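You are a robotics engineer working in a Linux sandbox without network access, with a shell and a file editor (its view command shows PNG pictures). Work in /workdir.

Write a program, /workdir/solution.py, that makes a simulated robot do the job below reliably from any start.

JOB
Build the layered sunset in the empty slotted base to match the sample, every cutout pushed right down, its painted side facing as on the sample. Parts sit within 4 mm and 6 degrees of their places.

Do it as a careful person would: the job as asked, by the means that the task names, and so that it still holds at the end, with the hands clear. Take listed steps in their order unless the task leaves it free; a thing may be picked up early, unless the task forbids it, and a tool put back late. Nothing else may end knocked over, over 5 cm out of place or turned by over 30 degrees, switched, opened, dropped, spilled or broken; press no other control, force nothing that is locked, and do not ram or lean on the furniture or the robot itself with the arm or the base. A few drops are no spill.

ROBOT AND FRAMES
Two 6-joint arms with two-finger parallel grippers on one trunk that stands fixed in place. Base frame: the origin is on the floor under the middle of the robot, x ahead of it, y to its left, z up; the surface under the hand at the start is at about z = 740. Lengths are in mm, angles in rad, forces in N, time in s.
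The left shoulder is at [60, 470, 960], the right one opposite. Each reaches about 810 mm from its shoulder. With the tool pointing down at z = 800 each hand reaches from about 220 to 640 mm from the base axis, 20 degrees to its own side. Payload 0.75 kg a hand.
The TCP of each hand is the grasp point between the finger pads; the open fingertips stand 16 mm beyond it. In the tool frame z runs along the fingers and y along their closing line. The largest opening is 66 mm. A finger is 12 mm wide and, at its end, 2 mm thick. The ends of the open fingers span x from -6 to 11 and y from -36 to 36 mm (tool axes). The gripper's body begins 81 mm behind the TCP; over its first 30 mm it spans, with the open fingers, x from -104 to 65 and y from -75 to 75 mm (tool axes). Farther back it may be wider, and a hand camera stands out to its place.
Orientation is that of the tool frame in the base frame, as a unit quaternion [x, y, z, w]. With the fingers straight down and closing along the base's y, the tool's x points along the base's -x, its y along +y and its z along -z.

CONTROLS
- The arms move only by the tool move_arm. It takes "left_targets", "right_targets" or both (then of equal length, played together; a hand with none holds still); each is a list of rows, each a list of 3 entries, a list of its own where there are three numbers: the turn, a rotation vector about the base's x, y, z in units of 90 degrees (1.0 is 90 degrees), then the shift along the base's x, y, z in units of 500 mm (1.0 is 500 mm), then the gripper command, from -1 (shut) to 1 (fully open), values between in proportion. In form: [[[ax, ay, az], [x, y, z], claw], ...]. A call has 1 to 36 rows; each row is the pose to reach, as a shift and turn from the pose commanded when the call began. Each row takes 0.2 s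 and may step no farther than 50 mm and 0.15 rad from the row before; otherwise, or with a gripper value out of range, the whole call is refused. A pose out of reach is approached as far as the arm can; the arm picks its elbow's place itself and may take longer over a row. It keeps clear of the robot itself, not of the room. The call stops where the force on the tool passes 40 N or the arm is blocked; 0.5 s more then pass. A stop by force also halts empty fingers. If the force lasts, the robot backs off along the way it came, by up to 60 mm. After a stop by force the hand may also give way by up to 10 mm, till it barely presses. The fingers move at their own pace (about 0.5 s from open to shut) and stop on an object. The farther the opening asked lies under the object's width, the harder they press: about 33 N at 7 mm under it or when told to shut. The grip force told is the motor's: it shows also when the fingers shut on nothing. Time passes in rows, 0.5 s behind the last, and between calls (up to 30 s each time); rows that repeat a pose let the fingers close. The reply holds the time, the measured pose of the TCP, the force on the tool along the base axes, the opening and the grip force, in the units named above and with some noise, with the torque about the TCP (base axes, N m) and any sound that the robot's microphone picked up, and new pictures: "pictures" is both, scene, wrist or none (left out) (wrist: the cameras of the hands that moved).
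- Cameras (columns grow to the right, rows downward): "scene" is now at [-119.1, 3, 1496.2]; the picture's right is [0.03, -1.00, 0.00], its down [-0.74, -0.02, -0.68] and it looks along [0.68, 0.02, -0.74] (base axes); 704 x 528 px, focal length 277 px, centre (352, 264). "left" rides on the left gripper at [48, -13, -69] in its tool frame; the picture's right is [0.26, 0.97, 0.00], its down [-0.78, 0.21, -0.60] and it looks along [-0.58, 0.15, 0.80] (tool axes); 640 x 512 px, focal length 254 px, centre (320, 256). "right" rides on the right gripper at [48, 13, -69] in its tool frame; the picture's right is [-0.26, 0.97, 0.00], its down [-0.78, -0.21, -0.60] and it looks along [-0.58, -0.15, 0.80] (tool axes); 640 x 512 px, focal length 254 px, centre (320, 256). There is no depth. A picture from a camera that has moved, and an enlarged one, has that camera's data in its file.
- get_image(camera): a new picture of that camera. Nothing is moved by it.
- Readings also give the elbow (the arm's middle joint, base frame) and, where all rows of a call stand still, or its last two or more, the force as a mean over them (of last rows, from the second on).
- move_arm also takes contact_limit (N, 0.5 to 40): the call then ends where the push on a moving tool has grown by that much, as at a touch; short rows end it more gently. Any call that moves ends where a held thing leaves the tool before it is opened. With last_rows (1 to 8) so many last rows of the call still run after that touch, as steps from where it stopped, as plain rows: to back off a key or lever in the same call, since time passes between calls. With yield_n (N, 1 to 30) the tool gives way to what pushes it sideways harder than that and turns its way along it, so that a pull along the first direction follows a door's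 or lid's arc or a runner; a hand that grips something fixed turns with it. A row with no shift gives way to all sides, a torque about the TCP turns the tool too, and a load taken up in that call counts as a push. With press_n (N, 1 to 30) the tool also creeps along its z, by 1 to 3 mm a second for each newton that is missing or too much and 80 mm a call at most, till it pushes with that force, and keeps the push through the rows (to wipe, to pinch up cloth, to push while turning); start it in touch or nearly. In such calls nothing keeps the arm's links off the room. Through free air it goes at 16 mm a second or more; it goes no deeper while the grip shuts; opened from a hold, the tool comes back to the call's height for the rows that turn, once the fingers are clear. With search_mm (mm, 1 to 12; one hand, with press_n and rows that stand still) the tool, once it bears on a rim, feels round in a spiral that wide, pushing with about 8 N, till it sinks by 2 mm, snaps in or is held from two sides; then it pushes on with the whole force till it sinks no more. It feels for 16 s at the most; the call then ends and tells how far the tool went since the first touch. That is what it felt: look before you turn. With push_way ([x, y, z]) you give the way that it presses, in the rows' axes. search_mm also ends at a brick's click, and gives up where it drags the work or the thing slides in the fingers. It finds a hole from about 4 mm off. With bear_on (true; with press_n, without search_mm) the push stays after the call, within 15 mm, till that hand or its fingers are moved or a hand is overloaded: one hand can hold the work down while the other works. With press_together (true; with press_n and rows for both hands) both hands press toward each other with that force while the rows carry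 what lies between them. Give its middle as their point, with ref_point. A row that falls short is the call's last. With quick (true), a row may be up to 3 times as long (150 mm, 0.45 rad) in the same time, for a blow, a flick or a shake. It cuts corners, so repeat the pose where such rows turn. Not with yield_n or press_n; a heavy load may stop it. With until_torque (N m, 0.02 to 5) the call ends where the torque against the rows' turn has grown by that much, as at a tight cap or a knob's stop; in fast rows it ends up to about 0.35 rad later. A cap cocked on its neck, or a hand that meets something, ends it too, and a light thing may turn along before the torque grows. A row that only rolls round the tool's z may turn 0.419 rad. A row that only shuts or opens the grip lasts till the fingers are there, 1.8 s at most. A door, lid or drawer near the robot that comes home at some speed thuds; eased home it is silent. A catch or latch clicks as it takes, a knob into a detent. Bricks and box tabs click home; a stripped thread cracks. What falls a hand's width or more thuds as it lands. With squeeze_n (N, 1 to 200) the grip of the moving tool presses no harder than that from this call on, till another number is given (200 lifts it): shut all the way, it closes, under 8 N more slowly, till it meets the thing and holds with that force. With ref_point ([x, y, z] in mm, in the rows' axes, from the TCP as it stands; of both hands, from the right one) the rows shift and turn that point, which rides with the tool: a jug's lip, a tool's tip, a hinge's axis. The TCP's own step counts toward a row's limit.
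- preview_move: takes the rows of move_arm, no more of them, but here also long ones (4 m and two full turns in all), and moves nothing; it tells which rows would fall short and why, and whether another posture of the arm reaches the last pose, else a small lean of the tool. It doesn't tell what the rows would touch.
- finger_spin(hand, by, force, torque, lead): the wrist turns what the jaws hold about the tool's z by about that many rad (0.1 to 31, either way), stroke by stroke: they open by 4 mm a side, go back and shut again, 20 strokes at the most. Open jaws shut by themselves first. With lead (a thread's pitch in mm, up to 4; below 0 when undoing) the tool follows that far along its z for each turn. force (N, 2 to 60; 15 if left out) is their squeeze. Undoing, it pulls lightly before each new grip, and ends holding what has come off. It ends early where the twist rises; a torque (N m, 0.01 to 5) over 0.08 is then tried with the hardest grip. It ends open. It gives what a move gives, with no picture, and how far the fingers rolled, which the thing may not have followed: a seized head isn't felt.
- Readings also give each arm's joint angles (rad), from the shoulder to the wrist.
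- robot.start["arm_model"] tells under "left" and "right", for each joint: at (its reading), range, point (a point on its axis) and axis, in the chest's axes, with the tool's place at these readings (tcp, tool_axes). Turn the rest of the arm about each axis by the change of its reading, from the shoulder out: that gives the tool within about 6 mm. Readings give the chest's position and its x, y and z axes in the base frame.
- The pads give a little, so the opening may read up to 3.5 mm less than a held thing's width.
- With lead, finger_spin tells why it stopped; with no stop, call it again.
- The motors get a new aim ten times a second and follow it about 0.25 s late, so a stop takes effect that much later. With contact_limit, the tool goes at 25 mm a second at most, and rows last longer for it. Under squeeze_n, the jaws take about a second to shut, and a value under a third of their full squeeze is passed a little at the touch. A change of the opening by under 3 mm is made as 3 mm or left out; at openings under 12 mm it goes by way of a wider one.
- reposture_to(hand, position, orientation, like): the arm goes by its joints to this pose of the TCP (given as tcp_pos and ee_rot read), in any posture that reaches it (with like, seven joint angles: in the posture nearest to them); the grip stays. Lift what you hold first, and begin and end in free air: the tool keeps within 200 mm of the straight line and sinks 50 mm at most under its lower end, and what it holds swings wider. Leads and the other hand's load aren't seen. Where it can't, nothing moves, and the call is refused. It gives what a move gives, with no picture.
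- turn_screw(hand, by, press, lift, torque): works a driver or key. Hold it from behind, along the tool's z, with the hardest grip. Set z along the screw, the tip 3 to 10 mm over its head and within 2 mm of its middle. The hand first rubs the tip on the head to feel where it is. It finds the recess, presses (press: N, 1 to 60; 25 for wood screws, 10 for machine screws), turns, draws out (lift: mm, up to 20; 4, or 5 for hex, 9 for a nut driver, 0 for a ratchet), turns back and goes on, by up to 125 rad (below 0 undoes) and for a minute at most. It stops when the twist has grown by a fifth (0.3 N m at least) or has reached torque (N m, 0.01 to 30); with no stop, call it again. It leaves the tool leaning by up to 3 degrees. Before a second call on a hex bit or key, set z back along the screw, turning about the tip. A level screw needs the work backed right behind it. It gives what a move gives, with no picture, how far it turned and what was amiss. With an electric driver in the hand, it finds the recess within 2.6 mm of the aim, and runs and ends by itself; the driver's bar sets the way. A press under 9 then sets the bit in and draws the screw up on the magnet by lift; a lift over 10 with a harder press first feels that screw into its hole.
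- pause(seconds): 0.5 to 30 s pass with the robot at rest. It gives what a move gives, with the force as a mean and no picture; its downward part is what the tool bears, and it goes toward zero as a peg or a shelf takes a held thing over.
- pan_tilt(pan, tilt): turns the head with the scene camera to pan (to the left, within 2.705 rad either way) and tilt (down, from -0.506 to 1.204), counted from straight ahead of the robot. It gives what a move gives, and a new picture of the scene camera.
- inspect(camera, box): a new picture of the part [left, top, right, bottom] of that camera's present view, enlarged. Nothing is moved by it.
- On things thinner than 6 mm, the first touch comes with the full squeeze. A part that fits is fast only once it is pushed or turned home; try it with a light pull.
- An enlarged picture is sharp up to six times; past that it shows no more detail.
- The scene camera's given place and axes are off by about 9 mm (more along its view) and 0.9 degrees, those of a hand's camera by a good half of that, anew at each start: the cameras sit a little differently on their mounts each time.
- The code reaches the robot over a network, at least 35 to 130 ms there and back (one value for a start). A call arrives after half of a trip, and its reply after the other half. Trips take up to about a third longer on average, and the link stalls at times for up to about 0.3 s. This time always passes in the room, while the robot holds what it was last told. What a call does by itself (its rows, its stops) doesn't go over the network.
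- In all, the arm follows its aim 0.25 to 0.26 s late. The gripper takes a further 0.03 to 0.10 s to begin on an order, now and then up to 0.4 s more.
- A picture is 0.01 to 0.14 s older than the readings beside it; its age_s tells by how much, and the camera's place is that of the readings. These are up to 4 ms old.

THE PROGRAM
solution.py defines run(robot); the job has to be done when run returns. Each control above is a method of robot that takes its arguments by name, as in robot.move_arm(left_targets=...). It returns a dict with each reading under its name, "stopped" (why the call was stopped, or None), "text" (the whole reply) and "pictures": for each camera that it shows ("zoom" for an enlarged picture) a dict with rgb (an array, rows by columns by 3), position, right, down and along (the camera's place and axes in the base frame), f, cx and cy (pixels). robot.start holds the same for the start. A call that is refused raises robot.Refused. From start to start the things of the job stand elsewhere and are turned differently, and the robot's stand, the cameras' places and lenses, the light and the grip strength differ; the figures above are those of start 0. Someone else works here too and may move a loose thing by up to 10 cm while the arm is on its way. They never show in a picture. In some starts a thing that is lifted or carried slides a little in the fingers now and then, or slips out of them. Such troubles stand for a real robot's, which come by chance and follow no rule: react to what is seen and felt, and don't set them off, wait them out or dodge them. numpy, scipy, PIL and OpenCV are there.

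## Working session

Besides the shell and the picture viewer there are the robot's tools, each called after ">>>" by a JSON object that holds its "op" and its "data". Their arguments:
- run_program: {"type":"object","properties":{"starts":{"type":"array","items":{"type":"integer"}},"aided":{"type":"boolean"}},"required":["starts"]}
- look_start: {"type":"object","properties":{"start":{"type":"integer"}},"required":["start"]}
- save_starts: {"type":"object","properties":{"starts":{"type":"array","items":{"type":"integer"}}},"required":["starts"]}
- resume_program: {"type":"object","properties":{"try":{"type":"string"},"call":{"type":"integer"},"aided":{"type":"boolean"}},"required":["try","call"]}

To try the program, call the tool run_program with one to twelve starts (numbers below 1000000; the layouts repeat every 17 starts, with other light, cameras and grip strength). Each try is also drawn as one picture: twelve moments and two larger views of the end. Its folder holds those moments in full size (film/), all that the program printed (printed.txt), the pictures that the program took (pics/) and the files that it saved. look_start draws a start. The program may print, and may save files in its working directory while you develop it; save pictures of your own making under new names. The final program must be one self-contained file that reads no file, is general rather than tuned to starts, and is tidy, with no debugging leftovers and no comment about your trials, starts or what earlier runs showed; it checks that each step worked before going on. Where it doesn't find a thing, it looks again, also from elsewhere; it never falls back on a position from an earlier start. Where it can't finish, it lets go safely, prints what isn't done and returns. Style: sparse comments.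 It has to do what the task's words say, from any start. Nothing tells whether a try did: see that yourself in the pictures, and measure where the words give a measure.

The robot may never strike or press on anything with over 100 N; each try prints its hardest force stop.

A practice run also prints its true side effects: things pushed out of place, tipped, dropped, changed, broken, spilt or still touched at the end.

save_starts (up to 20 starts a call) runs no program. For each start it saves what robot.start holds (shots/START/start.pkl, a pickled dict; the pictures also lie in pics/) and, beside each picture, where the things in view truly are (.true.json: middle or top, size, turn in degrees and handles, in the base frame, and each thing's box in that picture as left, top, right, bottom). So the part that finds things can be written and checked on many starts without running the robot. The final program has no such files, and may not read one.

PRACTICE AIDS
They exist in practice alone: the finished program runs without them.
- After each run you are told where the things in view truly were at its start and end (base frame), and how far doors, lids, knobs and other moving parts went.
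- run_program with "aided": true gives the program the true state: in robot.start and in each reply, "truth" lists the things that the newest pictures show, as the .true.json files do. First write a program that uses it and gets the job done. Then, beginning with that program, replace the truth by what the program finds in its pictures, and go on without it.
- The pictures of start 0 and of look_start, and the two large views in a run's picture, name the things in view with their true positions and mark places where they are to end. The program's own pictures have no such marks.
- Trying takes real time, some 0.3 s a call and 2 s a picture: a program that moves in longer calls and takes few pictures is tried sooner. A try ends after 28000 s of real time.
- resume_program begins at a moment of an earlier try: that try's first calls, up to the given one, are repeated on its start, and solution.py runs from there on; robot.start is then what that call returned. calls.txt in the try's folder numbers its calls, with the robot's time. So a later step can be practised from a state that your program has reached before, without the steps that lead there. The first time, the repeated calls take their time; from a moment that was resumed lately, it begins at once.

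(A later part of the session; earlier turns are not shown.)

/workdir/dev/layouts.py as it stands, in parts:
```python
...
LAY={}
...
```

```bash
cd /workdir; ls; ls dev dev/src; cat dev/src/a_geom.py; cat dev/src/b_things.py
```

```text
dev
pics
runs
shots
solution.py
start0
dev:
basetop.npy
e1.py
e2.py
e3.py
e4.py
e5.py
e6.py
e7.py
layouts.py
lib.py
m1.py
m10.py
m11.py
m12.py
m13.py
m14.py
m15.py
m16.py
m17.py
m2.py
m3.py
m4.py
m5.py
m6.py
m7.py
m8.py
m9.py
mont.py
src
util.py
views.pkl
xlib.py
zf.pkl

dev/src:
a_geom.py
b_things.py
c_vision.py
"""Builds the layered sunset: finds the base and the drying blocks by their shapes, draws the base
within reach of both arms, and sets each cutout into its slot under the eye of the hand camera.

Every thing has its x along its length, y from its painted front to its back, and z up. The origin
is the middle of a board's top, or of the shoulder on which a cutout stands. Lengths are in mm.
"""
import itertools

import cv2
import numpy as np
from scipy.spatial.transform import Rotation

DEG = np.pi / 180
UP = np.array([0.0, 0.0, 1.0])


def rot(v):
    return Rotation.from_rotvec(v).as_matrix()


def turn_of(R):
    return Rotation.from_matrix(R).as_rotvec()


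def pose(R=None, t=(0, 0, 0)):
    T = np.eye(4)
    if R is not None:
        T[:3, :3] = R
    T[:3, 3] = t
    return T


def shift(x, y, z):
    return pose(t=(x, y, z))


def flat(x, y, yaw, z=0.0):
    return pose(rot(UP * yaw), (x, y, z))


def yaw_of(T):
    return np.arctan2(T[1, 0], T[0, 0])


def wrap(a):
    return (a + np.pi) % (2 * np.pi) - np.pi


def inv(T):
    return pose(T[:3, :3].T, -T[:3, :3].T @ T[:3, 3])


def place(T, points):
    return np.asarray(points, float) @ np.swapaxes(T[..., :3, :3], -1, -2) + (
        T[..., None, :3, 3] if T.ndim > 2 else T[:3, 3])


def twist(v):
    """Pose(s) from a shift and a rotation vector."""
    v = np.asarray(v, float)
    T = np.zeros(v.shape[:-1] + (4, 4))
    T[..., :3, :3], T[..., :3, 3], T[..., 3, 3] = rot(v[..., 3:]), v[..., :3], 1
    return T


def untwist(T):
    return np.r_[T[:3, 3], turn_of(T[:3, :3])]


def norm(v):
    return np.linalg.norm(v, axis=-1)


def span(half, step):
    n = int(half / step)
    return np.arange(-n, n + 1) * step


def grid(*axes):
    return np.stack(np.meshgrid(*axes, indexing="ij"), -1).reshape(-1, len(axes)).astype(float)
# ---------------------------------------------------------------- the things

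TABLE_Z = 740.0
THICK, TAB_DEPTH, TAPER = 6.0, 14.0, 2.5
X, Y = np.array([1.0, 0, 0]), np.array([0, 1.0, 0])


class Shape:
    """A solid in a box, with points along its edges and points of known colour."""

    def __init__(self, low, high):
        self.low, self.high = np.array(low, float), np.array(high, float)
        self.edges = np.zeros((0, 15))
        self.colours = []

    def edge(self, a, b, face1, face2, dark=(0, 0, 0)):
        a, b = np.array(a, float), np.array(b, float)
        n = max(1, round(norm(b - a) / 0.8))
        points = a + (b - a) * ((np.arange(n) + 0.5) / n)[:, None]
        rest = np.tile(np.r_[(b - a) / n, face1, face2, dark], (n, 1))
        self.edges = np.r_[self.edges, np.c_[points, rest]]

    def solid(self, points, grow):
        return np.ones(points.shape[:-1], bool)

    def hides(self, eye, points, grow):
        ray = points - eye
        ray = np.where(abs(ray) < 1e-9, 1e-9, ray)
        a, b = (self.low - grow - eye) / ray, (self.high + grow - eye) / ray
        near, far = np.minimum(a, b).max(1).clip(0), np.maximum(a, b).min(1).clip(None, 1)
        hit = near < far
        t = near[hit, None] + (far - near)[hit, None] * np.linspace(0, 1, 32)
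        hit[hit] = self.solid(eye + ray[hit, None] * t[..., None], grow).any(1)
        return hit


class Board(Shape):
    def __init__(self, length, width, height, colour, slots=()):
        x, y = length / 2, width / 2
        super().__init__((-x, -y, -height), (x, y, 0))
        self.top = TABLE_Z + height
        for a, b, side in self.sides(0, 0, x, y):
            self.edge(a, b, UP, side)
        for x0, y0, half_x, half_y in slots:
            for a, b, side in self.sides(x0, y0, half_x, half_y):
                self.edge(a, b, UP, UP, -side)
        self.colours = [(*p, 0, colour) for p in grid(np.linspace(8 - x, x - 8, 9), np.linspace(8 - y, y - 8, 5))]

    @staticmethod
    def sides(x0, y0, x, y):
        c = [(x0 - x, y0 - y, 0), (x0 + x, y0 - y, 0), (x0 + x, y0 + y, 0), (x0 - x, y0 + y, 0)]
        return zip(c, c[1:] + c[:1], (-Y, X, Y, -X))


class Cutout(Shape):
    """body: the outline above the shoulder, from right to left; tabs: (middle, length) of each."""
    CELL = 0.2

    def __init__(self, body, tabs, colours, grips, lines=()):
        self.body, self.tabs, self.grips = np.array(body, float), tabs, grips
        ring = [(x, z, THICK / 2) for x, z in body]
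        for x, length in tabs:
            for s in (-1, 1):
                ring += [(x + s * length / 2, 0, THICK / 2), (x + s * length / 2, TAPER - TAB_DEPTH, THICK / 2),
                         (x + s * (length / 2 - 1.5), -TAB_DEPTH, 1.8)][::-s]
        ring = np.array(ring)
        self.outline = ring[:, :2]
        (x0, z0), (x1, z1) = self.outline.min(0), self.outline.max(0)
        super().__init__((x0, -THICK / 2, z0), (x1, THICK / 2, z1))
        way = np.roll(self.outline, -1, 0) - self.outline
        out = np.c_[way[:, 1], 0 * way[:, 0], -way[:, 0]] / norm(way)[:, None]
        for (xa, za, ya), (xb, zb, yb), side, before in zip(ring, np.roll(ring, -1, 0), out, np.roll(out, 1, 0)):
            for s in (-1, 1):
                self.edge((xa, s * ya, za), (xb, s * yb, zb), s * Y, side)
            if side @ before < np.cos(25 * DEG):
                self.edge((xa, -ya, za), (xa, ya, za), side, before)
        for line in lines:
            for (xa, za), (xb, zb) in zip(line, line[1:]):
                self.edge((xa, -THICK / 2, za), (xb, -THICK / 2, zb), -Y, -Y)
        self.colours = [(x, -THICK / 2, z, colour) for colour, points in colours.items() for x, z in points]
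        self.corner = np.array([x0, z0]) - 5
        mask = np.zeros((int((z1 - z0 + 10) / self.CELL), int((x1 - x0 + 10) / self.CELL)), np.uint8)
        cv2.fillPoly(mask, [np.round((self.outline - self.corner) / self.CELL * 16).astype(np.int32)], 1, shift=4)
        self.outside = self.CELL * (cv2.distanceTransform(1 - mask, cv2.DIST_L2, 5)
                                    - cv2.distanceTransform(mask, cv2.DIST_L2, 5))

    def distance(self, x, z):
        rows, cols = self.outside.shape
        return self.outside[np.round((z - self.corner[1]) / self.CELL).astype(int).clip(0, rows - 1),
                            np.round((x - self.corner[0]) / self.CELL).astype(int).clip(0, cols - 1)]

    def solid(self, points, grow):
        return self.distance(points[..., 0], points[..., 2]) < 2 * grow


def arc(x, z, a, b, start, end, n):
    return [(x + a * np.cos(t), z + b * np.sin(t)) for t in np.linspace(start, end, n + 1) * DEG]


def mirrored(half):
    return half + [(-x, z) for x, z in half[::-1] if abs(x) > 1e-6]


def on_stem(head):
    stem = [(12, 0), (12, 6), (4, 6)]
    return stem + head + [(-x, z) for x, z in stem[::-1]]


CUTOUTS = {
    "wave": Cutout(
        mirrored([(68, 0)] + arc(51, 11, 17, 10, 0, 165, 11) + [(34, 11)] + arc(17, 11, 17, 10, 15, 165, 10) + [(0, 11)]),
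        [(-38, 20), (38, 20)], {"blue": [(x, 8) for x in (-55, -35, -15, 15, 35, 55)]}, [(-17, 6), (17, 6)]),
    "hill": Cutout(
        arc(0, 0, 54, 40, 0, 180, 22), [(-26, 20), (26, 20)],
        {"green": [(-35, 10), (-15, 20), (0, 8), (15, 20), (35, 10)]}, [(0, 18), (-18, 16), (18, 16)]),
    "short pine": Cutout(
        mirrored([(10.5, 0), (10.5, 5), (4, 5), (4, 7.8), (17, 7.8), (7.4, 19.8), (13.3, 19.8), (5.7, 31.7), (9.35, 31.7),
                  (0, 52)]),
        [(0, 10)], {"green": [(0, 14), (0, 26)]}, [(0, 22)]),
    "tall pine": Cutout(
        mirrored([(13.5, 0), (13.5, 5), (4, 5), (4, 11.4), (22, 11.4), (9.6, 28.9), (17.2, 28.9), (7.4, 46.4),
                  (12.1, 46.4), (0, 76)]),
        [(0, 14)], {"green": [(0, 18), (0, 34), (0, 50)]}, [(0, 36)]),
    "sailboat": Cutout(
        [(16, 0), (16, 16), (17, 16), (25, 27), (1.8, 27), (1.8, 30), (23, 30), (1.8, 69), (1.8, 70), (-1.8, 70),
         (-1.8, 62), (-20, 30), (-1.8, 30), (-1.8, 27), (-25, 27), (-17, 16), (-16, 16), (-16, 0)],
        [(0, 18)], {"blue": [(-8, 8), (8, 8)]}, [(0, 36)]),
    "lighthouse": Cutout(
        mirrored(arc(0, 0, 22, 13, 0, 57.4, 5) + [(8, 62), (6, 62), (6, 70), (11, 70), (0, 81)]), [(0, 22)],
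        {"red": [(0, 16), (0, 40)]}, [(0, 48)]),
    "mountain": Cutout(
        [(118, 0), (118, 22), (115, 22), (72, 64), (46, 38), (30, 52), (6, 30), (-22, 56), (-41, 38.5), (-70, 70),
         (-115, 22), (-118, 22), (-118, 0)], [(-50, 24), (50, 24)],
        {"purple": [(x, z) for x in (-100, -70, -45, -20, 30, 50, 72, 100) for z in (10, 26)]}, [(-22, 28), (30, 26)]),
    "sun": Cutout(
        on_stem([(4, 49.5)] + arc(0, 76, 27, 27, -75, 255, 22) + [(-4, 49.5)]), [(0, 16)],
        {"yellow": [(0, 76), (-14, 76), (14, 76), (0, 62), (0, 90)]}, [(0, 78)]),
    "cloud": Cutout(
        on_stem(arc(0, 84, 26, 8, -81, 49, 9) + arc(8, 89, 9, 9, 25, 131, 5) + arc(-8, 91, 11, 11, 45, 165, 6)
                + arc(0, 84, 26, 8, 136.5, 261, 9)), [(0, 12)], {"red": [(0, 40)]}, [(0, 81)]),
    "sky": Cutout(
        arc(0, 0, 120, 150, 0, 180, 22), [(-80, 28), (80, 28)],
        {"purple": arc(0, 0, 113, 141, 10, 170, 6), "red": arc(0, 0, 97, 121, 10, 170, 6),
         "orange": arc(0, 0, 76, 97, 10, 170, 6), "yellow": arc(0, 0, 40, 55, 20, 160, 4)},
        [(0, 122), (-35, 115), (35, 115)], [arc(0, 0, a, b, 0, 180, 22) for a, b in ((106, 132), (88, 110), (62, 84))]),
}
# Where the cutouts stand in the sample, and on each of the two drying blocks.
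DESIGN = [("wave", 52, -56), ("hill", -66, -28), ("short pine", -46, -56), ("sailboat", 26, -28),
          ("tall pine", -98, -56), ("lighthouse", 92, -28), ("mountain", 0, 0), ("sun", 0, 28),
          ("cloud", -68, 28), ("cloud", 68, 28), ("sky", 0, 56)]
RACKS = [[("sky", 0, 55), ("lighthouse", -95, 0), ("cloud", -10, 0), ("tall pine", 85, 0), ("hill", -55, -55),
          ("short pine", 80, -55)],
         [("mountain", 0, 55), ("sun", -90, 0), ("sailboat", 0, 0), ("cloud", 90, 0), ("wave", 0, -55)]]


def slots_for(layout, play_x, play_y):
    return [(x + middle, y, length / 2 + play_x, THICK / 2 + play_y)
            for kind, x, y in layout for middle, length in CUTOUTS[kind].tabs]


BASE = Board(260, 146, 24, "wood", slots_for(DESIGN, 0.5, 0.28))
BLOCKS = [Board(260, 150, 20, "grey", slots_for(rack, 1.0, 0.7)) for rack in RACKS]
PLINTH = Board(280, 160, 70, "black")
```

```bash
cd /workdir; cat dev/src/c_vision.py; cat dev/lib.py; cat dev/xlib.py; cat dev/layouts.py | head -50
```

```text
# ---------------------------------------------------------------- seeing


def sample(image, uv):
    return cv2.remap(image, uv[..., 0].astype(np.float32), uv[..., 1].astype(np.float32), cv2.INTER_LINEAR,
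                     borderMode=cv2.BORDER_REPLICATE)


def uncovered(eye, points, items, own):
    """Which points no item hides; the first so many items are those that the points lie on."""
    keep = np.ones(len(points), bool)
    for k, (shape, T) in enumerate(items):
        back = inv(T)
        keep[keep] = ~shape.hides(place(back, eye), place(back, points[keep]), -0.15 if k < own else 1.0)
    return keep


class Fit:
    def __init__(self, T, share=0.0, count=0, info=None, score=0.0):
        self.T, self.share, self.count, self.info, self.score = T, share, count, info, score


class View:
    """A picture. Poses in its methods lead from a model, a list of (shape, pose), to the camera."""

    def __init__(self, picture):
        self.rgb = picture["rgb"].astype(np.float32)
        self.f = float(picture["f"])
        self.centre = np.array([picture["cx"], picture["cy"]], float) - 0.5
        axes = np.array([picture["right"], picture["down"], picture["along"]], float).T
        self.camera = pose(Rotation.from_matrix(axes).as_matrix(), picture["position"])
        self.size = np.array(self.rgb.shape[1::-1])
        self.free = np.ones(self.rgb.shape[:2], np.uint8)
        tone = np.log(self.rgb + 0.25 * self.rgb.mean() + 5) + self.rgb / (self.rgb.mean() + 5)
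        self.tone = cv2.GaussianBlur(tone / 2, (0, 0), 0.7)
        self.maps = {}

    def pixel(self, points):
        return points[..., :2] / points[..., 2:].clip(5) * self.f + self.centre

    def open_at(self, uv, border=3):
        inside = ((uv > border) & (uv < self.size - 1 - border)).all(-1)
        u, v = np.moveaxis(np.where(inside[..., None], uv + 0.5, 0).astype(int), -1, 0)
        return inside & (self.free[v, u] > 0)

    def edges(self, model, T, others=(), step=4.0, border=3):
        """The model's edge points that this view should show, their normals in it, and their darker side."""
        eye = inv(T)[:3, 3]
        e = np.concatenate([(s.edges.reshape(-1, 5, 3) @ M[:3, :3].T) + np.outer([1, 0, 0, 0, 0], M[:3, 3])
                            for s, M in model])
        sight = eye - e[:, 0]
        e = e[((e[:, 2] * sight).sum(1) > 0) | ((e[:, 3] * sight).sum(1) > 0)]
        seen = place(T, e[:, 0])
        uv = self.pixel(seen)
        way = self.pixel(place(T, e[:, 0] + e[:, 1])) - uv
        length = norm(way) * (self.open_at(uv, border) if border > 0 else 1) * (seen[:, 2] > 15)
        keep = np.diff(np.floor(np.cumsum(length) / step), prepend=0) > 0
        keep[keep] = uncovered(eye, e[keep, 0], list(model) + list(others), len(model))
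        e, uv, way = e[keep], uv[keep], way[keep]
        normal = np.c_[-way[:, 1], way[:, 0]] / norm(way)[:, None]
        side = ((self.pixel(place(T, e[:, 0] + e[:, 4])) - uv) * normal).sum(1)
        return e[:, 0], normal, np.sign(side.round(6))

    def find_edges(self, uv, normal, dark, reach):
        """Offset of the best edge near each point along its normal, and whether there is one."""
        s = np.arange(-reach - 1.5, reach + 1.6, 0.5)
        line = uv[:, None] + normal[:, None] * s[:, None]
        beside = np.c_[normal[:, 1], -normal[:, 0]][:, None]
        profile = sum(sample(self.tone, line + beside * k) for k in (-1.2, 0, 1.2)) / 3
        slope = profile[:, 2:] - profile[:, :-2]
        size = norm(slope) * (slope.sum(2) * dark[:, None] <= 0) * self.open_at(line[:, 1:-1], 1)
        a, b, c = size[:, :-2], size[:, 1:-1], size[:, 2:]
        peak = (b >= a) & (b > c) & (b > 0.02) & (a > 0) & (c > 0)
        at = s[2:-2] + 0.25 * (a - c) / np.minimum(a - 2 * b + c, -1e-9) * peak
        worth = peak * b / (b + 0.1) * np.exp(-0.7 * (at / reach) ** 2)
        best = np.arange(len(uv)), worth.argmax(1)
        return at[best], worth[best] > 0, b[best] / (b[best] + 0.06)

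    def refine(self, model, T, prior, info, others=(), reaches=(5, 3, 2, 1.5), step=4.0):
        """Lays the model's edges on the picture's. info is the certainty of the prior, in the model's axes."""
        fit = Fit(T)
        for reach in reaches:
            points, normal, dark = self.edges(model, T, others, step)
            if len(points) < 8:
                return Fit(T)
            uv = self.pixel(place(T, points))
            offset, found, strength = self.find_edges(uv, normal, dark, reach)
            goal = uv + normal * offset[:, None]
            for scale in (0.6, 0.45, 0.33, 0.33):
                seen = place(T, points)
                miss = ((goal - self.pixel(seen)) * normal).sum(1)
                pull = np.c_[normal, -(normal * seen[:, :2]).sum(1) / seen[:, 2]] * self.f / seen[:, 2:] @ T[:3, :3]
                J = np.c_[pull, np.cross(points, pull)]
                weight = found * strength / (1 + (miss / (scale * reach)) ** 2) ** 2 / max(1.0, reach / 1.5) ** 2
                own = J.T @ (J * weight[:, None])
                T = T @ twist(np.linalg.solve(own + info, J.T @ (weight * miss) + info @ untwist(inv(T) @ prior)))
            close = found & (abs(miss) < 0.8)
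            fit = Fit(T, close.mean(), close.sum(), own, (found * strength * np.exp(-(miss / 0.7) ** 2)).mean())
        return fit

    def edge_maps(self, blur):
        """For eight directions, how near each pixel is to an edge with that normal."""
        if blur not in self.maps:
            smooth = cv2.GaussianBlur(self.tone, (0, 0), 0.8)
            gx, gy = (cv2.Sobel(smooth, -1, dx, 1 - dx, scale=0.125) for dx in (1, 0))
            xx, xy, yy = (gx * gx).sum(2), (gx * gy).sum(2), (gy * gy).sum(2)
            size, angle = np.sqrt(xx + yy), np.arctan2(2 * xy, xx - yy)
            size = (size - 0.012).clip(0)
            size *= self.free / (size + 0.04)
            disc = cv2.getStructuringElement(cv2.MORPH_ELLIPSE, (2 * blur - 1,) * 2)
            maps = np.array([cv2.GaussianBlur(cv2.dilate(size * np.cos(angle - k * np.pi / 4).clip(0) ** 2, disc),
                                              (0, 0), 0.7 * blur) for k in range(8)], np.float32)
            maps = (maps - 0.5 * maps.mean(0)) * self.free + 0.12 * (1 - self.free)
            self.maps[blur] = np.pad(maps.astype(np.float32), ((0, 0), (1, 1), (1, 1)), constant_values=0.12)
        return self.maps[blur]

    def rate(self, maps, layer, points, poses):
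        """Mean of the padded maps over the points, for each pose."""
        rows, cols = maps.shape[1:]
        K = np.array([[self.f, 0, self.centre[0] + 1.5], [0, self.f, self.centre[1] + 1.5], [0, 0, 1]])
        P, points = (K @ poses[:, :3]).astype(np.float32), np.c_[points, np.ones(len(points))].T.astype(np.float32)
        scores = []
        for k in range(0, len(P), 1000):
            u, v, w = np.moveaxis(P[k:k + 1000] @ points, 1, 0)
            w = w.clip(5)
            cell = (v / w).clip(0, rows - 1).astype(np.int32) * cols + (u / w).clip(0, cols - 1).astype(np.int32)
            scores.append(maps.ravel()[cell + layer * rows * cols].mean(1))
        return np.concatenate(scores)

    def search(self, model, prior, info, moves, others=(), blur=3, tries=4):
        """The best fit from among the prior and the prior after each of the moves (rows for twist)."""
        starts = [prior]
        points, normal, _ = self.edges(model, prior, others, 3.0)
        if len(points) >= 8:
            some = slice(None, None, 1 + len(points) // 260)
            layer = np.round(np.arctan2(normal[:, 1], normal[:, 0]) * 8 / np.pi).astype(int) % 8
            poses = prior @ twist(moves)
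            scores = self.rate(self.edge_maps(blur), layer[some], points[some], poses)
            marks = self.pixel(place(poses, points[::1 + len(points) // 8]))
            for _ in range(tries):
                best = scores.argmax()
                starts.append(poses[best])
                scores[norm(marks - marks[best]).max(1) < 2.5 * blur] = -1
        reaches = (2.2 * blur, 1.5 * blur, 3, 2, 1.5)
        best = max((self.refine(model, T, prior, info, others, reaches, 6.0) for T in starts), key=lambda f: f.score)
        return self.refine(model, best.T, prior, info, others, (2, 1.5))


def certainty(*sigmas):
    return np.diag(np.array(sigmas, float) ** -2)


def stand(layout):
    return [(CUTOUTS[kind], shift(x, y, 0)) for kind, x, y in layout]
import glob,json,pickle,sys,time,os
for f in sorted(glob.glob('/workdir/dev/src/*.py')): exec(compile(open(f).read(),f,'exec'))
np.set_printoptions(suppress=True,linewidth=200,precision=2)
def load(f):
    j=json.load(open(f.replace('.png','.json')));j['rgb']=cv2.imread(f)[:,:,::-1].copy();return j
def save(name,rgb): cv2.imwrite('/workdir/pics/'+name,np.ascontiguousarray(np.clip(rgb,0,255).astype(np.uint8)[:,:,::-1]))
def overlay(v,model,T,others=(),k=1,img=None,col=(0,255,0)):
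    im=cv2.resize(v.rgb,None,fx=k,fy=k,interpolation=cv2.INTER_CUBIC) if img is None else img
    P,n,d=v.edges(model,T,others,4)
    if len(P)==0: return im
    uv=v.pixel(place(T,P));off,found,st=v.find_edges(uv,n,d,1.5)
    for (a,b),ok in zip(uv,found&(abs(off)<.8)):
        cv2.circle(im,(int((a+.5)*k),int((b+.5)*k)),0 if k<2 else 1,col if ok else (255,0,255),-1)
    return im
def tile(ims,cols):
    H=max(i.shape[0] for i in ims);W=max(i.shape[1] for i in ims)
    ims=[np.pad(i,((0,H-i.shape[0]),(0,W-i.shape[1]),(0,0))) for i in ims]
    while len(ims)%cols: ims.append(ims[0]*0)
    return np.vstack([np.hstack(ims[i:i+cols]) for i in range(0,len(ims),cols)])
def u6(T):
    v=untwist(T);v[3:]/=DEG;return v
from layouts import LAY
import numpy as np, pickle, cv2
from scipy.spatial.transform import Rotation as Rot
def pose(R=None,t=(0,0,0)):
    T=np.eye(4)
    if R is not None: T[:3,:3]=R
    T[:3,3]=t
    return T
def rv(v): return Rot.from_rotvec(v).as_matrix()
def logr(R): return Rot.from_matrix(R).as_rotvec()
DOWN=np.diag([-1.,1,-1])
def down(yaw): return rv([0,0,np.radians(yaw)])@DOWN
class X:
    def __init__(s,robot):
        s.r=robot;s.o=robot.start;s.C={h:s.T(h) for h in('left','right')};s.g={'left':1,'right':1};s.log=[]
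    def T(s,h): return pose(Rot.from_quat(s.o[h+'_ee_rot']).as_matrix(),s.o[h+'_tcp_pos'])
    def rec(s,tag,o):
        s.log.append((tag,{k:v for k,v in o.items() if k not in('text',)},{h:c.copy() for h,c in s.C.items()}));return o
    def go(s,h,G,g=None,step=35,hold=0,tag='',**kw):
        C=s.C[h];d=G[:3,3]-C[:3,3];w=logr(G[:3,:3]@C[:3,:3].T)
        if g is not None: s.g[h]=g
        n=int(max(1,np.ceil(np.linalg.norm(d)/step),np.ceil(np.linalg.norm(w)/.13)))
        rows=[[list(w*k/n/(np.pi/2)),list(d*k/n/500),s.g[h]] for k in list(range(1,n+1))+[n]*hold]
        s.o=s.r.move_arm(**{h+'_targets':rows},**kw);s.C[h]=G.copy();return s.rec(tag,s.o)
    def by(s,h,d=(0,0,0),w=(0,0,0),**kw):
        C=s.C[h];return s.go(h,pose(rv(w)@C[:3,:3],C[:3,3]+d),**kw)
    def zoom(s,cam,p,P,half,tag=''):
        d=np.array(P)-p['position'];u,v=p['cx']+p['f']*d@p['right']/(d@p['along']),p['cy']+p['f']*d@p['down']/(d@p['along'])
        H,W=p['rgb'].shape[:2];hv=half*H/W;u=np.clip(u,half,W-half);v=np.clip(v,hv,H-hv)
        return s.rec(tag,s.r.inspect(camera=cam,box=[int(u-half),int(v-hv),int(u+half),int(v+hv)]))
    def dump(s): pickle.dump(s.log,open('log.pkl','wb'))
class Kin:
    def __init__(s,start,h):
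        m=start['arm_model'][h];s.j=[0,1,3,4,5,6]
        A=np.array(start['chest axes']).T;c=np.array(start['chest position'])
        s.q0=np.array(m['at'])[s.j];s.p=np.array(m['point'])[s.j]@A.T+c;s.a=np.array(m['axis'])[s.j]@A.T;s.a/=np.linalg.norm(s.a,axis=1)[:,None]
        s.T0=pose(Rot.from_matrix(A@np.array(m['tool_axes']).T).as_matrix(),A@m['tcp']+c)
    def fk(s,q,jac=False):
        T=np.eye(4);ax=[];pt=[]
        for i in range(6):
            ax.append(T[:3,:3]@s.a[i]);pt.append(T[:3,:3]@s.p[i]+T[:3,3])
            R=rv(s.a[i]*(q[i]-s.q0[i]));T=T@pose(R,s.p[i]-R@s.p[i])
        T=T@s.T0
        if not jac: return T
        ax=np.array(ax);return T,np.r_[np.cross(ax,T[:3,3]-np.array(pt)).T,ax.T]
    def ik(s,G,q):
        q=np.array(q,float)
        for i in range(30):
            T,J=s.fk(q,True);e=np.r_[G[:3,3]-T[:3,3],logr(G[:3,:3]@T[:3,:3].T)]
            d=np.linalg.solve(J,e);q+=d*min(1,.3/max(abs(d).max(),1e-9))
            if abs(d).max()<1e-7: break
        return q
import json,numpy as np
LAY={}
for s in range(17):
    d={}
    for c in ['scene','left','right']:
        for t in json.load(open(f'/workdir/shots/{s}/pics/000_{c}.true.json'))['things']:
            n=t['name'];v=(t['centre'][0],t['centre'][1],t['yaw'])
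            if n=='slotted base': d['base']=v
            if n=='drying block' and v[1]>0: d['A']=v
            if n=='sailboat cutout': d['B']=v
            if n.startswith('glued'): d['S']=v
    LAY[s]=d
LAY[0]['S']=(743,52,-78);LAY[1]['S']=(710,12,-80)
```

```bash
cd /workdir; python3 -c "
import sys; sys.path.insert(0,'dev')
from layouts import LAY
for k,v in LAY.items(): print(k,v)
"; cat dev/e7.py; cat dev/m15.py; cat dev/m16.py; cat dev/m10.py
```

```text
0 {'base': (442.0, -63.0, -15.0), 'B': (495.0, -348.0, -87.0), 'A': (429.0, 281.0, -96.0), 'S': (743, 52, -78)}
1 {'base': (420.0, 88.0, -95.0), 'B': (473.0, -227.0, -108.0), 'A': (465.0, 401.0, -94.0), 'S': (710, 12, -80)}
2 {'base': (476.0, 75.0, -32.0), 'B': (535.0, -290.0, -75.0), 'A': (456.0, 393.0, -114.0)}
3 {'base': (376.0, -63.0, -167.0), 'B': (401.0, -332.0, -94.0), 'A': (381.0, 217.0, -113.0), 'S': (706.0, -57.0, -84.0)}
4 {'base': (336.0, 46.0, -179.0), 'B': (369.0, -227.0, -73.0), 'A': (427.0, 290.0, -107.0), 'S': (639.0, -31.0, -92.0)}
5 {'base': (516.0, 55.0, -174.0), 'B': (391.0, -286.0, -56.0), 'A': (438.0, 351.0, -108.0)}
6 {'base': (455.0, 82.0, -5.0), 'B': (404.0, -188.0, -94.0), 'A': (532.0, 325.0, -95.0)}
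7 {'base': (398.0, 38.0, -126.0), 'B': (350.0, -283.0, -64.0), 'A': (327.0, 394.0, -78.0), 'S': (687.0, 39.0, -83.0)}
8 {'base': (529.0, -12.0, 92.0), 'B': (414.0, -353.0, -73.0), 'A': (506.0, 299.0, -87.0), 'S': (713.0, 64.0, -92.0)}
9 {'base': (448.0, -5.0, 36.0), 'B': (404.0, -301.0, -74.0), 'A': (311.0, 315.0, -97.0)}
10 {'base': (427.0, -1.0, -37.0), 'B': (385.0, -328.0, -110.0), 'A': (286.0, 325.0, -95.0)}
11 {'base': (369.0, 66.0, 90.0), 'B': (485.0, -230.0, -109.0), 'A': (366.0, 411.0, -84.0), 'S': (593.0, 166.0, -70.0)}
12 {'base': (345.0, 44.0, -170.0), 'B': (424.0, -283.0, -106.0), 'A': (310.0, 332.0, -73.0), 'S': (631.0, 139.0, -102.0)}
13 {'base': (430.0, 125.0, 176.0), 'B': (393.0, -128.0, -66.0), 'A': (391.0, 423.0, -64.0), 'S': (736.0, 80.0, -81.0)}
14 {'base': (497.0, 16.0, 175.0), 'B': (616.0, -327.0, -94.0), 'A': (423.0, 309.0, -94.0)}
15 {'base': (442.0, 127.0, -57.0), 'B': (292.0, -220.0, -80.0), 'A': (431.0, 447.0, -92.0), 'S': (699.0, 54.0, -84.0)}
16 {'base': (352.0, -26.0, -154.0), 'B': (333.0, -327.0, -66.0), 'A': (405.0, 293.0, -90.0)}
def run(robot):
    x=X(robot);rng=np.random.default_rng(1);out=[]
    tr=robot.start['truth'];b=[t for t in tr if t['name']=='slotted base'][0]['centre']
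    for h,sg in(('left',1),('right',-1)):
        x.go('right' if h=='left' else 'left',pose(down(0),[250,-470*sg,1100]))
        k=Kin(robot.start,h);sh=np.array([60,470*sg,960.])
        c=np.array([t for t in tr if t['name']==('sky panel' if sg>0 else 'sailboat cutout')][0]['centre'],float)
        for i in range(12):
            P=np.r_[c[:2]+rng.uniform(-50,50,2)-[30,0],rng.uniform(950,1000)] if i<6 else np.r_[np.array(b[:2])+rng.uniform(-30,30,2)+[-50,40*sg],rng.uniform(880,940)]
            az=np.arctan2(P[1]-sh[1],P[0]-sh[0]);R=down(np.degrees(az)+rng.uniform(-80,80))@rv([0,-np.radians(rng.uniform(0,20)),0])
            while np.linalg.norm(P-200*R[:,2]-sh)>585: P[:2]-=5*np.array([np.cos(az),np.sin(az)])
            if i in(0,6): x.go(h,pose(x.C[h][:3,:3],np.r_[x.C[h][:2,3],1000]))
            x.go(h,pose(R,P),g=1 if i%2==0 else -.3,hold=2,pictures='wrist',tag=h+('R' if i<6 else 'B'))
        P=np.array([330,40*sg,860.]);G=pose(down(-60*sg)@rv([0,-.25,0]),P)
        o=x.go(h,G);q0=k.ik(G,np.array(o[h+'_joint angles'])[k.j])
        H=np.array([4.5,16,5,4,5,7])*1e-3
        for amp in(.03,.015,.008,.004):
            for i in range(10):
                s=rng.choice([-1,1],6) if i<4 else np.array([1,1,1,1,-1,1])
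                q=q0+rng.normal(0,.002,6)
                rows=[q-s*(amp+H)]*3+[q+s*H]*2
                C=x.C[h];Ts=[k.fk(r) for r in rows]
                x.o=robot.move_arm(**{h+'_targets':[[list(logr(T[:3,:3]@C[:3,:3].T)/(np.pi/2)),list((T[:3,3]-C[:3,3])/500),-.3] for T in Ts]},quick=False) if amp<.02 else None
                if x.o is None:
                    x.go(h,Ts[0],hold=2);x.go(h,Ts[-1],hold=1)
                x.C[h]=Ts[-1]
                out.append((h,amp,s,q,k.ik(x.T(h),q),np.array(x.o[h+'_joint angles'])[k.j]))
    x.dump();pickle.dump((out,robot.start),open('j.pkl','wb'))
from lib import *
from scipy.optimize import least_squares
from scipy.sparse import lil_matrix
def lines(p,w):
    xn,xf,t0,b,c,e,a,y0,k=p;L=[]
    for s in(-1,1):
        y=k*w/2+y0
        L+=[((xn+c,s*(y+t0+b),15),(xn+c*30,s*(y+t0+b*30),-14),(-1,-.2*s,0)),((-xf-e,s*(y+a),15),(-xf-e*50,s*(y+a*50),-34),(.3,s,0)),((xn-1.5,s*y,16),(1.5-xf,s*y,16),(0,s,-.3))]
    return L
def shape(p,w):
    S=Shape((0,0,900),(1,1,901))
    for a,b,d in lines(p,w): S.edge(a,b,-UP,-UP,d)
    return S
D=[]
def tool(o,h): return pose(Rotation.from_quat(o[h+'_ee_rot']).as_matrix(),o[h+'_tcp_pos'])
for s in range(17):
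    st=pickle.load(open(f'../shots/{s}/start.pkl','rb'))
    for h in('left','right'):
        v=View(st['pictures'][h]);D.append(((s,h),v,inv(v.camera)@tool(st,h),66.))
for run,h,s in(('013_start14','right',14),('012_start6','left',6),('012_start14','left',14)):
    for t,o,c in pickle.load(open(f'../runs/{run}/log.pkl','rb')):
        if t=='finger':
            v=View(o['pictures'][h]);D.append(((s,h),v,inv(v.camera)@tool(o,h),o[h+'_gripper_width']))
print(inv(D[0][2]),inv(D[1][2]),D[0][1].f,D[2][1].f,inv(D[2][2]))
keys=sorted({d[0] for d in D});p=np.array([9.3,.5,1.9,.38,.22,.35,.095,0,1]);E={k:np.zeros(6) for k in keys}
info=certainty(4,4,4,.012,.012,.012)
for it in range(6):
    obs=[]
    for k,v,T0,w in D:
        m=[(shape(p,w),np.eye(4))]
        if it<4 and w>60:
            f=v.search(m,T0,info,grid(span(12,1),span(12,1),span(12,1.5),[0],[0],[0]),blur=2);E[k]=untwist(inv(T0)@f.T)
        T=T0@twist(E[k])
        for j,(a,b,d) in enumerate(lines(p,w)):
            a,b=np.array(a),np.array(b);t=np.linspace(0,1,14 if j%3<2 else 4);P=a+(b-a)*t[:,None]
            uv=v.pixel(place(T,P));way=uv[-1]-uv[0];n=np.array([-way[1],way[0]])/norm(way)
            sg=np.sign((v.pixel(place(T,P+.1*np.array(d)))-uv)@n)
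            off,found,st=v.find_edges(uv,np.tile(n,(len(t),1)),sg,[8,6,4,3,2,2][it])
            found&=st>.6
            if found.any() and (w>10 or j%3==0) and (w>20 or j%3<2): obs.append((k,v,T0,w,j,t[found],(uv+n*off[:,None])[found],n))
    def one(p,e,o):
        k,v,T0,w,j,t,g,n=o;a,b,_=lines(p,w)[j];a,b=np.array(a),np.array(b)
        return (v.pixel(place(T0@twist(e),a+(b-a)*t[:,None]))-g)@n
    n=9+6*len(keys)
    for g in range(6):
        H=np.zeros((n,n));G=np.zeros(n);R=[]
        for o in obs:
            i=keys.index(o[0]);x=np.r_[p,E[o[0]]];r=one(x[:9],x[9:],o);J=np.array([(one((x+d)[:9],(x+d)[9:],o)-r)/1e-5 for d in np.eye(15)*1e-5]).T
            w=1/(1+(r/[3,2,1,.5,.4,.4][it])**2)*4;ix=np.r_[:9,9+6*i:15+6*i];H[np.ix_(ix,ix)]+=J.T@(J*w[:,None]);G[ix]+=J.T@(w*r);R.append(r)
        for i,k in enumerate(keys):
            ix=np.r_[9+6*i:15+6*i];H[np.ix_(ix,ix)]+=info;G[ix]+=info@E[k]
        d=-np.linalg.solve(H,G);p=p+d[:9]
        for i,k in enumerate(keys): E[k]=E[k]+d[9+6*i:15+6*i]
    R=np.concatenate(R);print(p.round(3).tolist(),len(R),np.median(abs(R)))
A=np.array([E[k] for k in keys])*[1,1,1,57,57,57];print(A.mean(0),A.std(0));print(A[:6])
save('t.png',tile([overlay(v,[(shape(p,w),np.eye(4))],T0@twist(E[k]),k=2)[280:800,300:1000] for k,v,T0,w in D[:2]+D[34:38]],3))
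out=[]
for k,v,T0,w in D:
    T=T0@twist(E[k]);m=[(shape(p,w),np.eye(4))];f=v.refine(m,T,T0,info,reaches=(1.5,))
    out.append('%s w%d %.2f %s'%(k,w,f.share,(u6(T0@inv(T))).round(1).tolist()))
print('\n'.join(out))
from lib import *
import collections
C=collections.defaultdict(list);W=[]
for d in sorted(glob.glob('../runs/00[45]_start*')):
    s=int(d.split('start')[1])%17;v=View(load(d+'/pics/002_scene.png'));cam=inv(v.camera)
    g=grid(np.arange(300,700,10),np.arange(-450,451,10),[740]);px=sample(v.rgb,v.pixel(place(cam,g))[None])[0]
    white=np.median(px[px.sum(1)>np.percentile(px.sum(1),60)],0);W.append(white);out=[]
    for n,model,z in(('base',[(BASE,np.eye(4))],764),('A',[(BLOCKS[0],np.eye(4))]+stand(RACKS[0]),760),('B',[(BLOCKS[1],np.eye(4))]+stand(RACKS[1]),760),('S',[(PLINTH,np.eye(4)),(BASE,shift(0,0,24))]+[(c,shift(0,0,24)@M) for c,M in stand(DESIGN)],810)):
        if n not in LAY[s]: continue
        x,y,a=LAY[s][n];P=cam@flat(x,y,a*DEG,z)
        f=v.search(model,P,certainty(20,20,10,.02,.02,.04),grid(span(40,3),span(40,3),[0],[0],[0],span(3*DEG,3*DEG)),blur=2)
        out.append('%s %.2f %s'%(n,f.share,u6(inv(P)@f.T).round(0).astype(int).tolist()))
        for sh,M in model:
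            pts=place(M,[c[:3] for c in sh.colours]);ok=uncovered(inv(f.T)[:3,3],pts,model,len(model))
            px=sample(v.rgb,v.pixel(place(f.T,pts))[None])[0]
            for c,p,o in zip(sh.colours,px,ok):
                if o: C[c[3]+('S' if n=='S' else '')].append(np.log((p+8)/(white+8)))
        if n=='S': C['front']+=list(np.log((sample(v.rgb,v.pixel(place(f.T,grid([-125,125],[-80],[-20,-50])))[None])[0]+8)/(white+8)))
    print(d[-12:],' | '.join(out))
for k,a in sorted(C.items()):
    a=np.array(a);f=np.c_[a.mean(1),a[:,0]-a[:,1],a[:,2]-a[:,1]];print(k,len(a),np.median(f,0),(np.percentile(f,84,0)-np.percentile(f,16,0))/2)
print(np.min(W,0),np.max(W,0))
import numpy as np
from layouts import LAY
from scipy import ndimage
P={ # name:(block, bx,by, slotx,sloty, grasps[(gx,gz)])
'wave':('B',0,-55,52,-56,[(-17,18),(17,18),(-51,18),(51,18)]),'hill':('A',-55,-55,-66,-28,[(0,32),(-20,28),(20,28)]),'spine':('A',80,-55,-46,-56,[(0,34)]),
'tpine':('A',85,0,-98,-56,[(0,52)]),'boat':('B',0,0,26,-28,[(0,52)]),'light':('A',-95,0,92,-28,[(0,66)]),'mount':('B',0,55,0,0,[(-22,42),(30,40),(-70,52),(72,48)]),
'cloudA':('A',-10,0,None,28,[(0,92)]),'cloudB':('B',90,0,None,28,[(0,92)]),'sun':('B',-90,0,0,28,[(0,90)]),'sky':('A',0,55,0,56,[(0,135),(-50,120),(50,120)])}
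SH={'L':np.array([60,470]),'R':np.array([60,-470])}
def dist(x,y,a,px,py,z,th,h):
    lx=px+200*np.sin(th);wz=z+200*np.cos(th)-960
    return np.sqrt((x+lx*np.cos(a)-py*np.sin(a)-SH[h][0])**2+(y+lx*np.sin(a)+py*np.cos(a)-SH[h][1])**2+wz**2)
def sep(x,y,a,hx,hy,o,ox,oy):
    b=np.radians(o[2]);dx=o[0]-x;dy=o[1]-y;best=-1e9
    for t in(a,a+np.pi/2,b,b+np.pi/2):
        best=np.maximum(best,abs(dx*np.cos(t)+dy*np.sin(t))-hx*abs(np.cos(t-a))-hy*abs(np.sin(t-a))-ox*abs(np.cos(t-b))-oy*abs(np.sin(t-b)))
    return best
xs=np.arange(240,560,5.);ys=np.arange(-160,200,5.);an=np.radians(np.arange(-180,180,3.))
X,Y,A=np.meshgrid(xs,ys,an,indexing='ij')
for s,L in LAY.items():
    edge=250 if s==14 else 190
    free=(sep(X,Y,A,130,73,L['A'],130,75)>3)&(sep(X,Y,A,130,73,L['B'],130,75)>3)&(X-130*abs(np.cos(A))-73*abs(np.sin(A))>edge)
    if 'S' in L: free&=sep(X,Y,A,130,73,L['S'],140,80)>3
    b=L['base'];da=abs((A-np.radians(b[2])+np.pi)%(2*np.pi)-np.pi)
    D=np.hypot(X-b[0],Y-b[1])+da*150
    lab,n=ndimage.label(np.concatenate([free]*3,2));i=np.unravel_index(np.argmin(np.where(free,D,1e9)),D.shape)
    l=lab[i[0],i[1],i[2]+len(an)];con=(lab==l).reshape(len(xs),len(ys),3,-1).any(2)
    out=[]
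    for tm in(0,15,30):
        def piece(k,sx):
            bl,bx,by,_,sy,gs=P[k];o=L[bl];best=1e9
            for h in SH:
                for gx,gz in gs:
                    for th in np.radians(sorted({-tm,0,tm})):
                        d0=dist(o[0],o[1],np.radians(o[2]),bx+gx,by,785+gz,th,h)
                        if d0<590: best=np.minimum(best,dist(X,Y,A,sx+gx,sy,789+gz,th,h))
            return best+0*X
        W=np.max([piece(k,P[k][3]) for k in P if P[k][3] is not None],0)
        W=np.maximum(W,np.minimum(np.maximum(piece('cloudA',68),piece('cloudB',-68)),np.maximum(piece('cloudA',-68),piece('cloudB',68))))
        r=[]
        for m in(con&(da<np.radians(20)),con&(da<np.radians(50)),con):
            j=np.unravel_index(np.argmin(np.where(m,W,1e10)),W.shape);r.append('%4d(%3d,%4d,%4d)'%(min(W[j],9999),X[j],Y[j],np.degrees(A[j])))
        out.append(' '.join(r))
    print('%2d'%s,'(%3d,%4d,%4d)'%b,' | '.join(out))
```

View /workdir/start0/pics/000_scene.png

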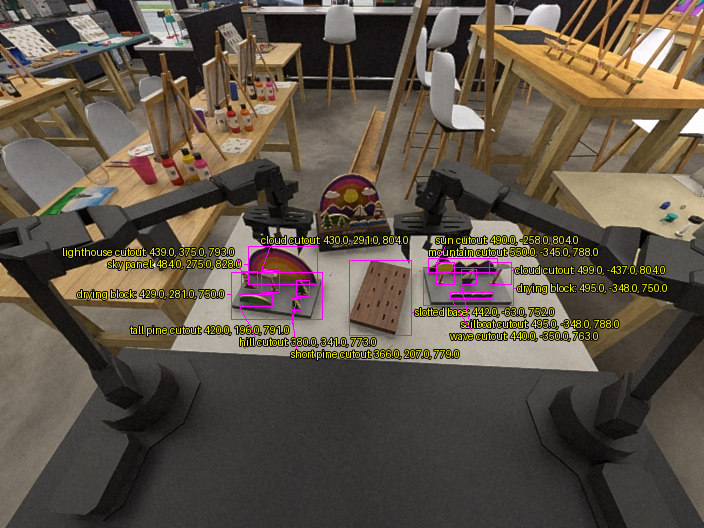

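```bash
cd /workdir; ls runs/014_start7 runs/014_start7/pics | head -70; cat dev/mont.py; python3 dev/mont.py t.png 4 0.6 $(ls runs/014_start7/pics/*left.png | sed -n '2,13p')
```

```text
runs/014_start7:
calls.txt
film
film.png
j.pkl
log.pkl
pics
printed.txt
solution.py

runs/014_start7/pics:
000_left.json
000_left.png
000_right.json
000_right.png
000_scene.json
000_scene.png
003_left.json
003_left.png
005_left.json
005_left.png
006_left.json
006_left.png
007_left.json
007_left.png
009_left.json
009_left.png
010_left.json
010_left.png
013_left.json
013_left.png
014_left.json
014_left.png
016_left.json
016_left.png
017_left.json
017_left.png
018_left.json
018_left.png
020_left.json
020_left.png
087_right.json
087_right.png
089_right.json
089_right.png
090_right.json
090_right.png
091_right.json
091_right.png
093_right.json
093_right.png
094_right.json
094_right.png
097_right.json
097_right.png
098_right.json
098_right.png
099_right.json
099_right.png
101_right.json
101_right.png
102_right.json
102_right.png
103_right.json
103_right.png
import sys,cv2,numpy as np
out=sys.argv[1];cols=int(sys.argv[2]);sc=float(sys.argv[3]);fs=sys.argv[4:]
ims=[]
for f in fs:
    im=cv2.imread(f);im=cv2.resize(im,(int(640*sc),int(512*sc)),interpolation=cv2.INTER_AREA)
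    cv2.putText(im,f.split('/')[-1][:-4],(4,14),0,.5,(0,255,255),1);ims.append(im)
while len(ims)%cols: ims.append(ims[0]*0)
cv2.imwrite('/workdir/pics/'+out,np.vstack([np.hstack(ims[i:i+cols]) for i in range(0,len(ims),cols)]))
```

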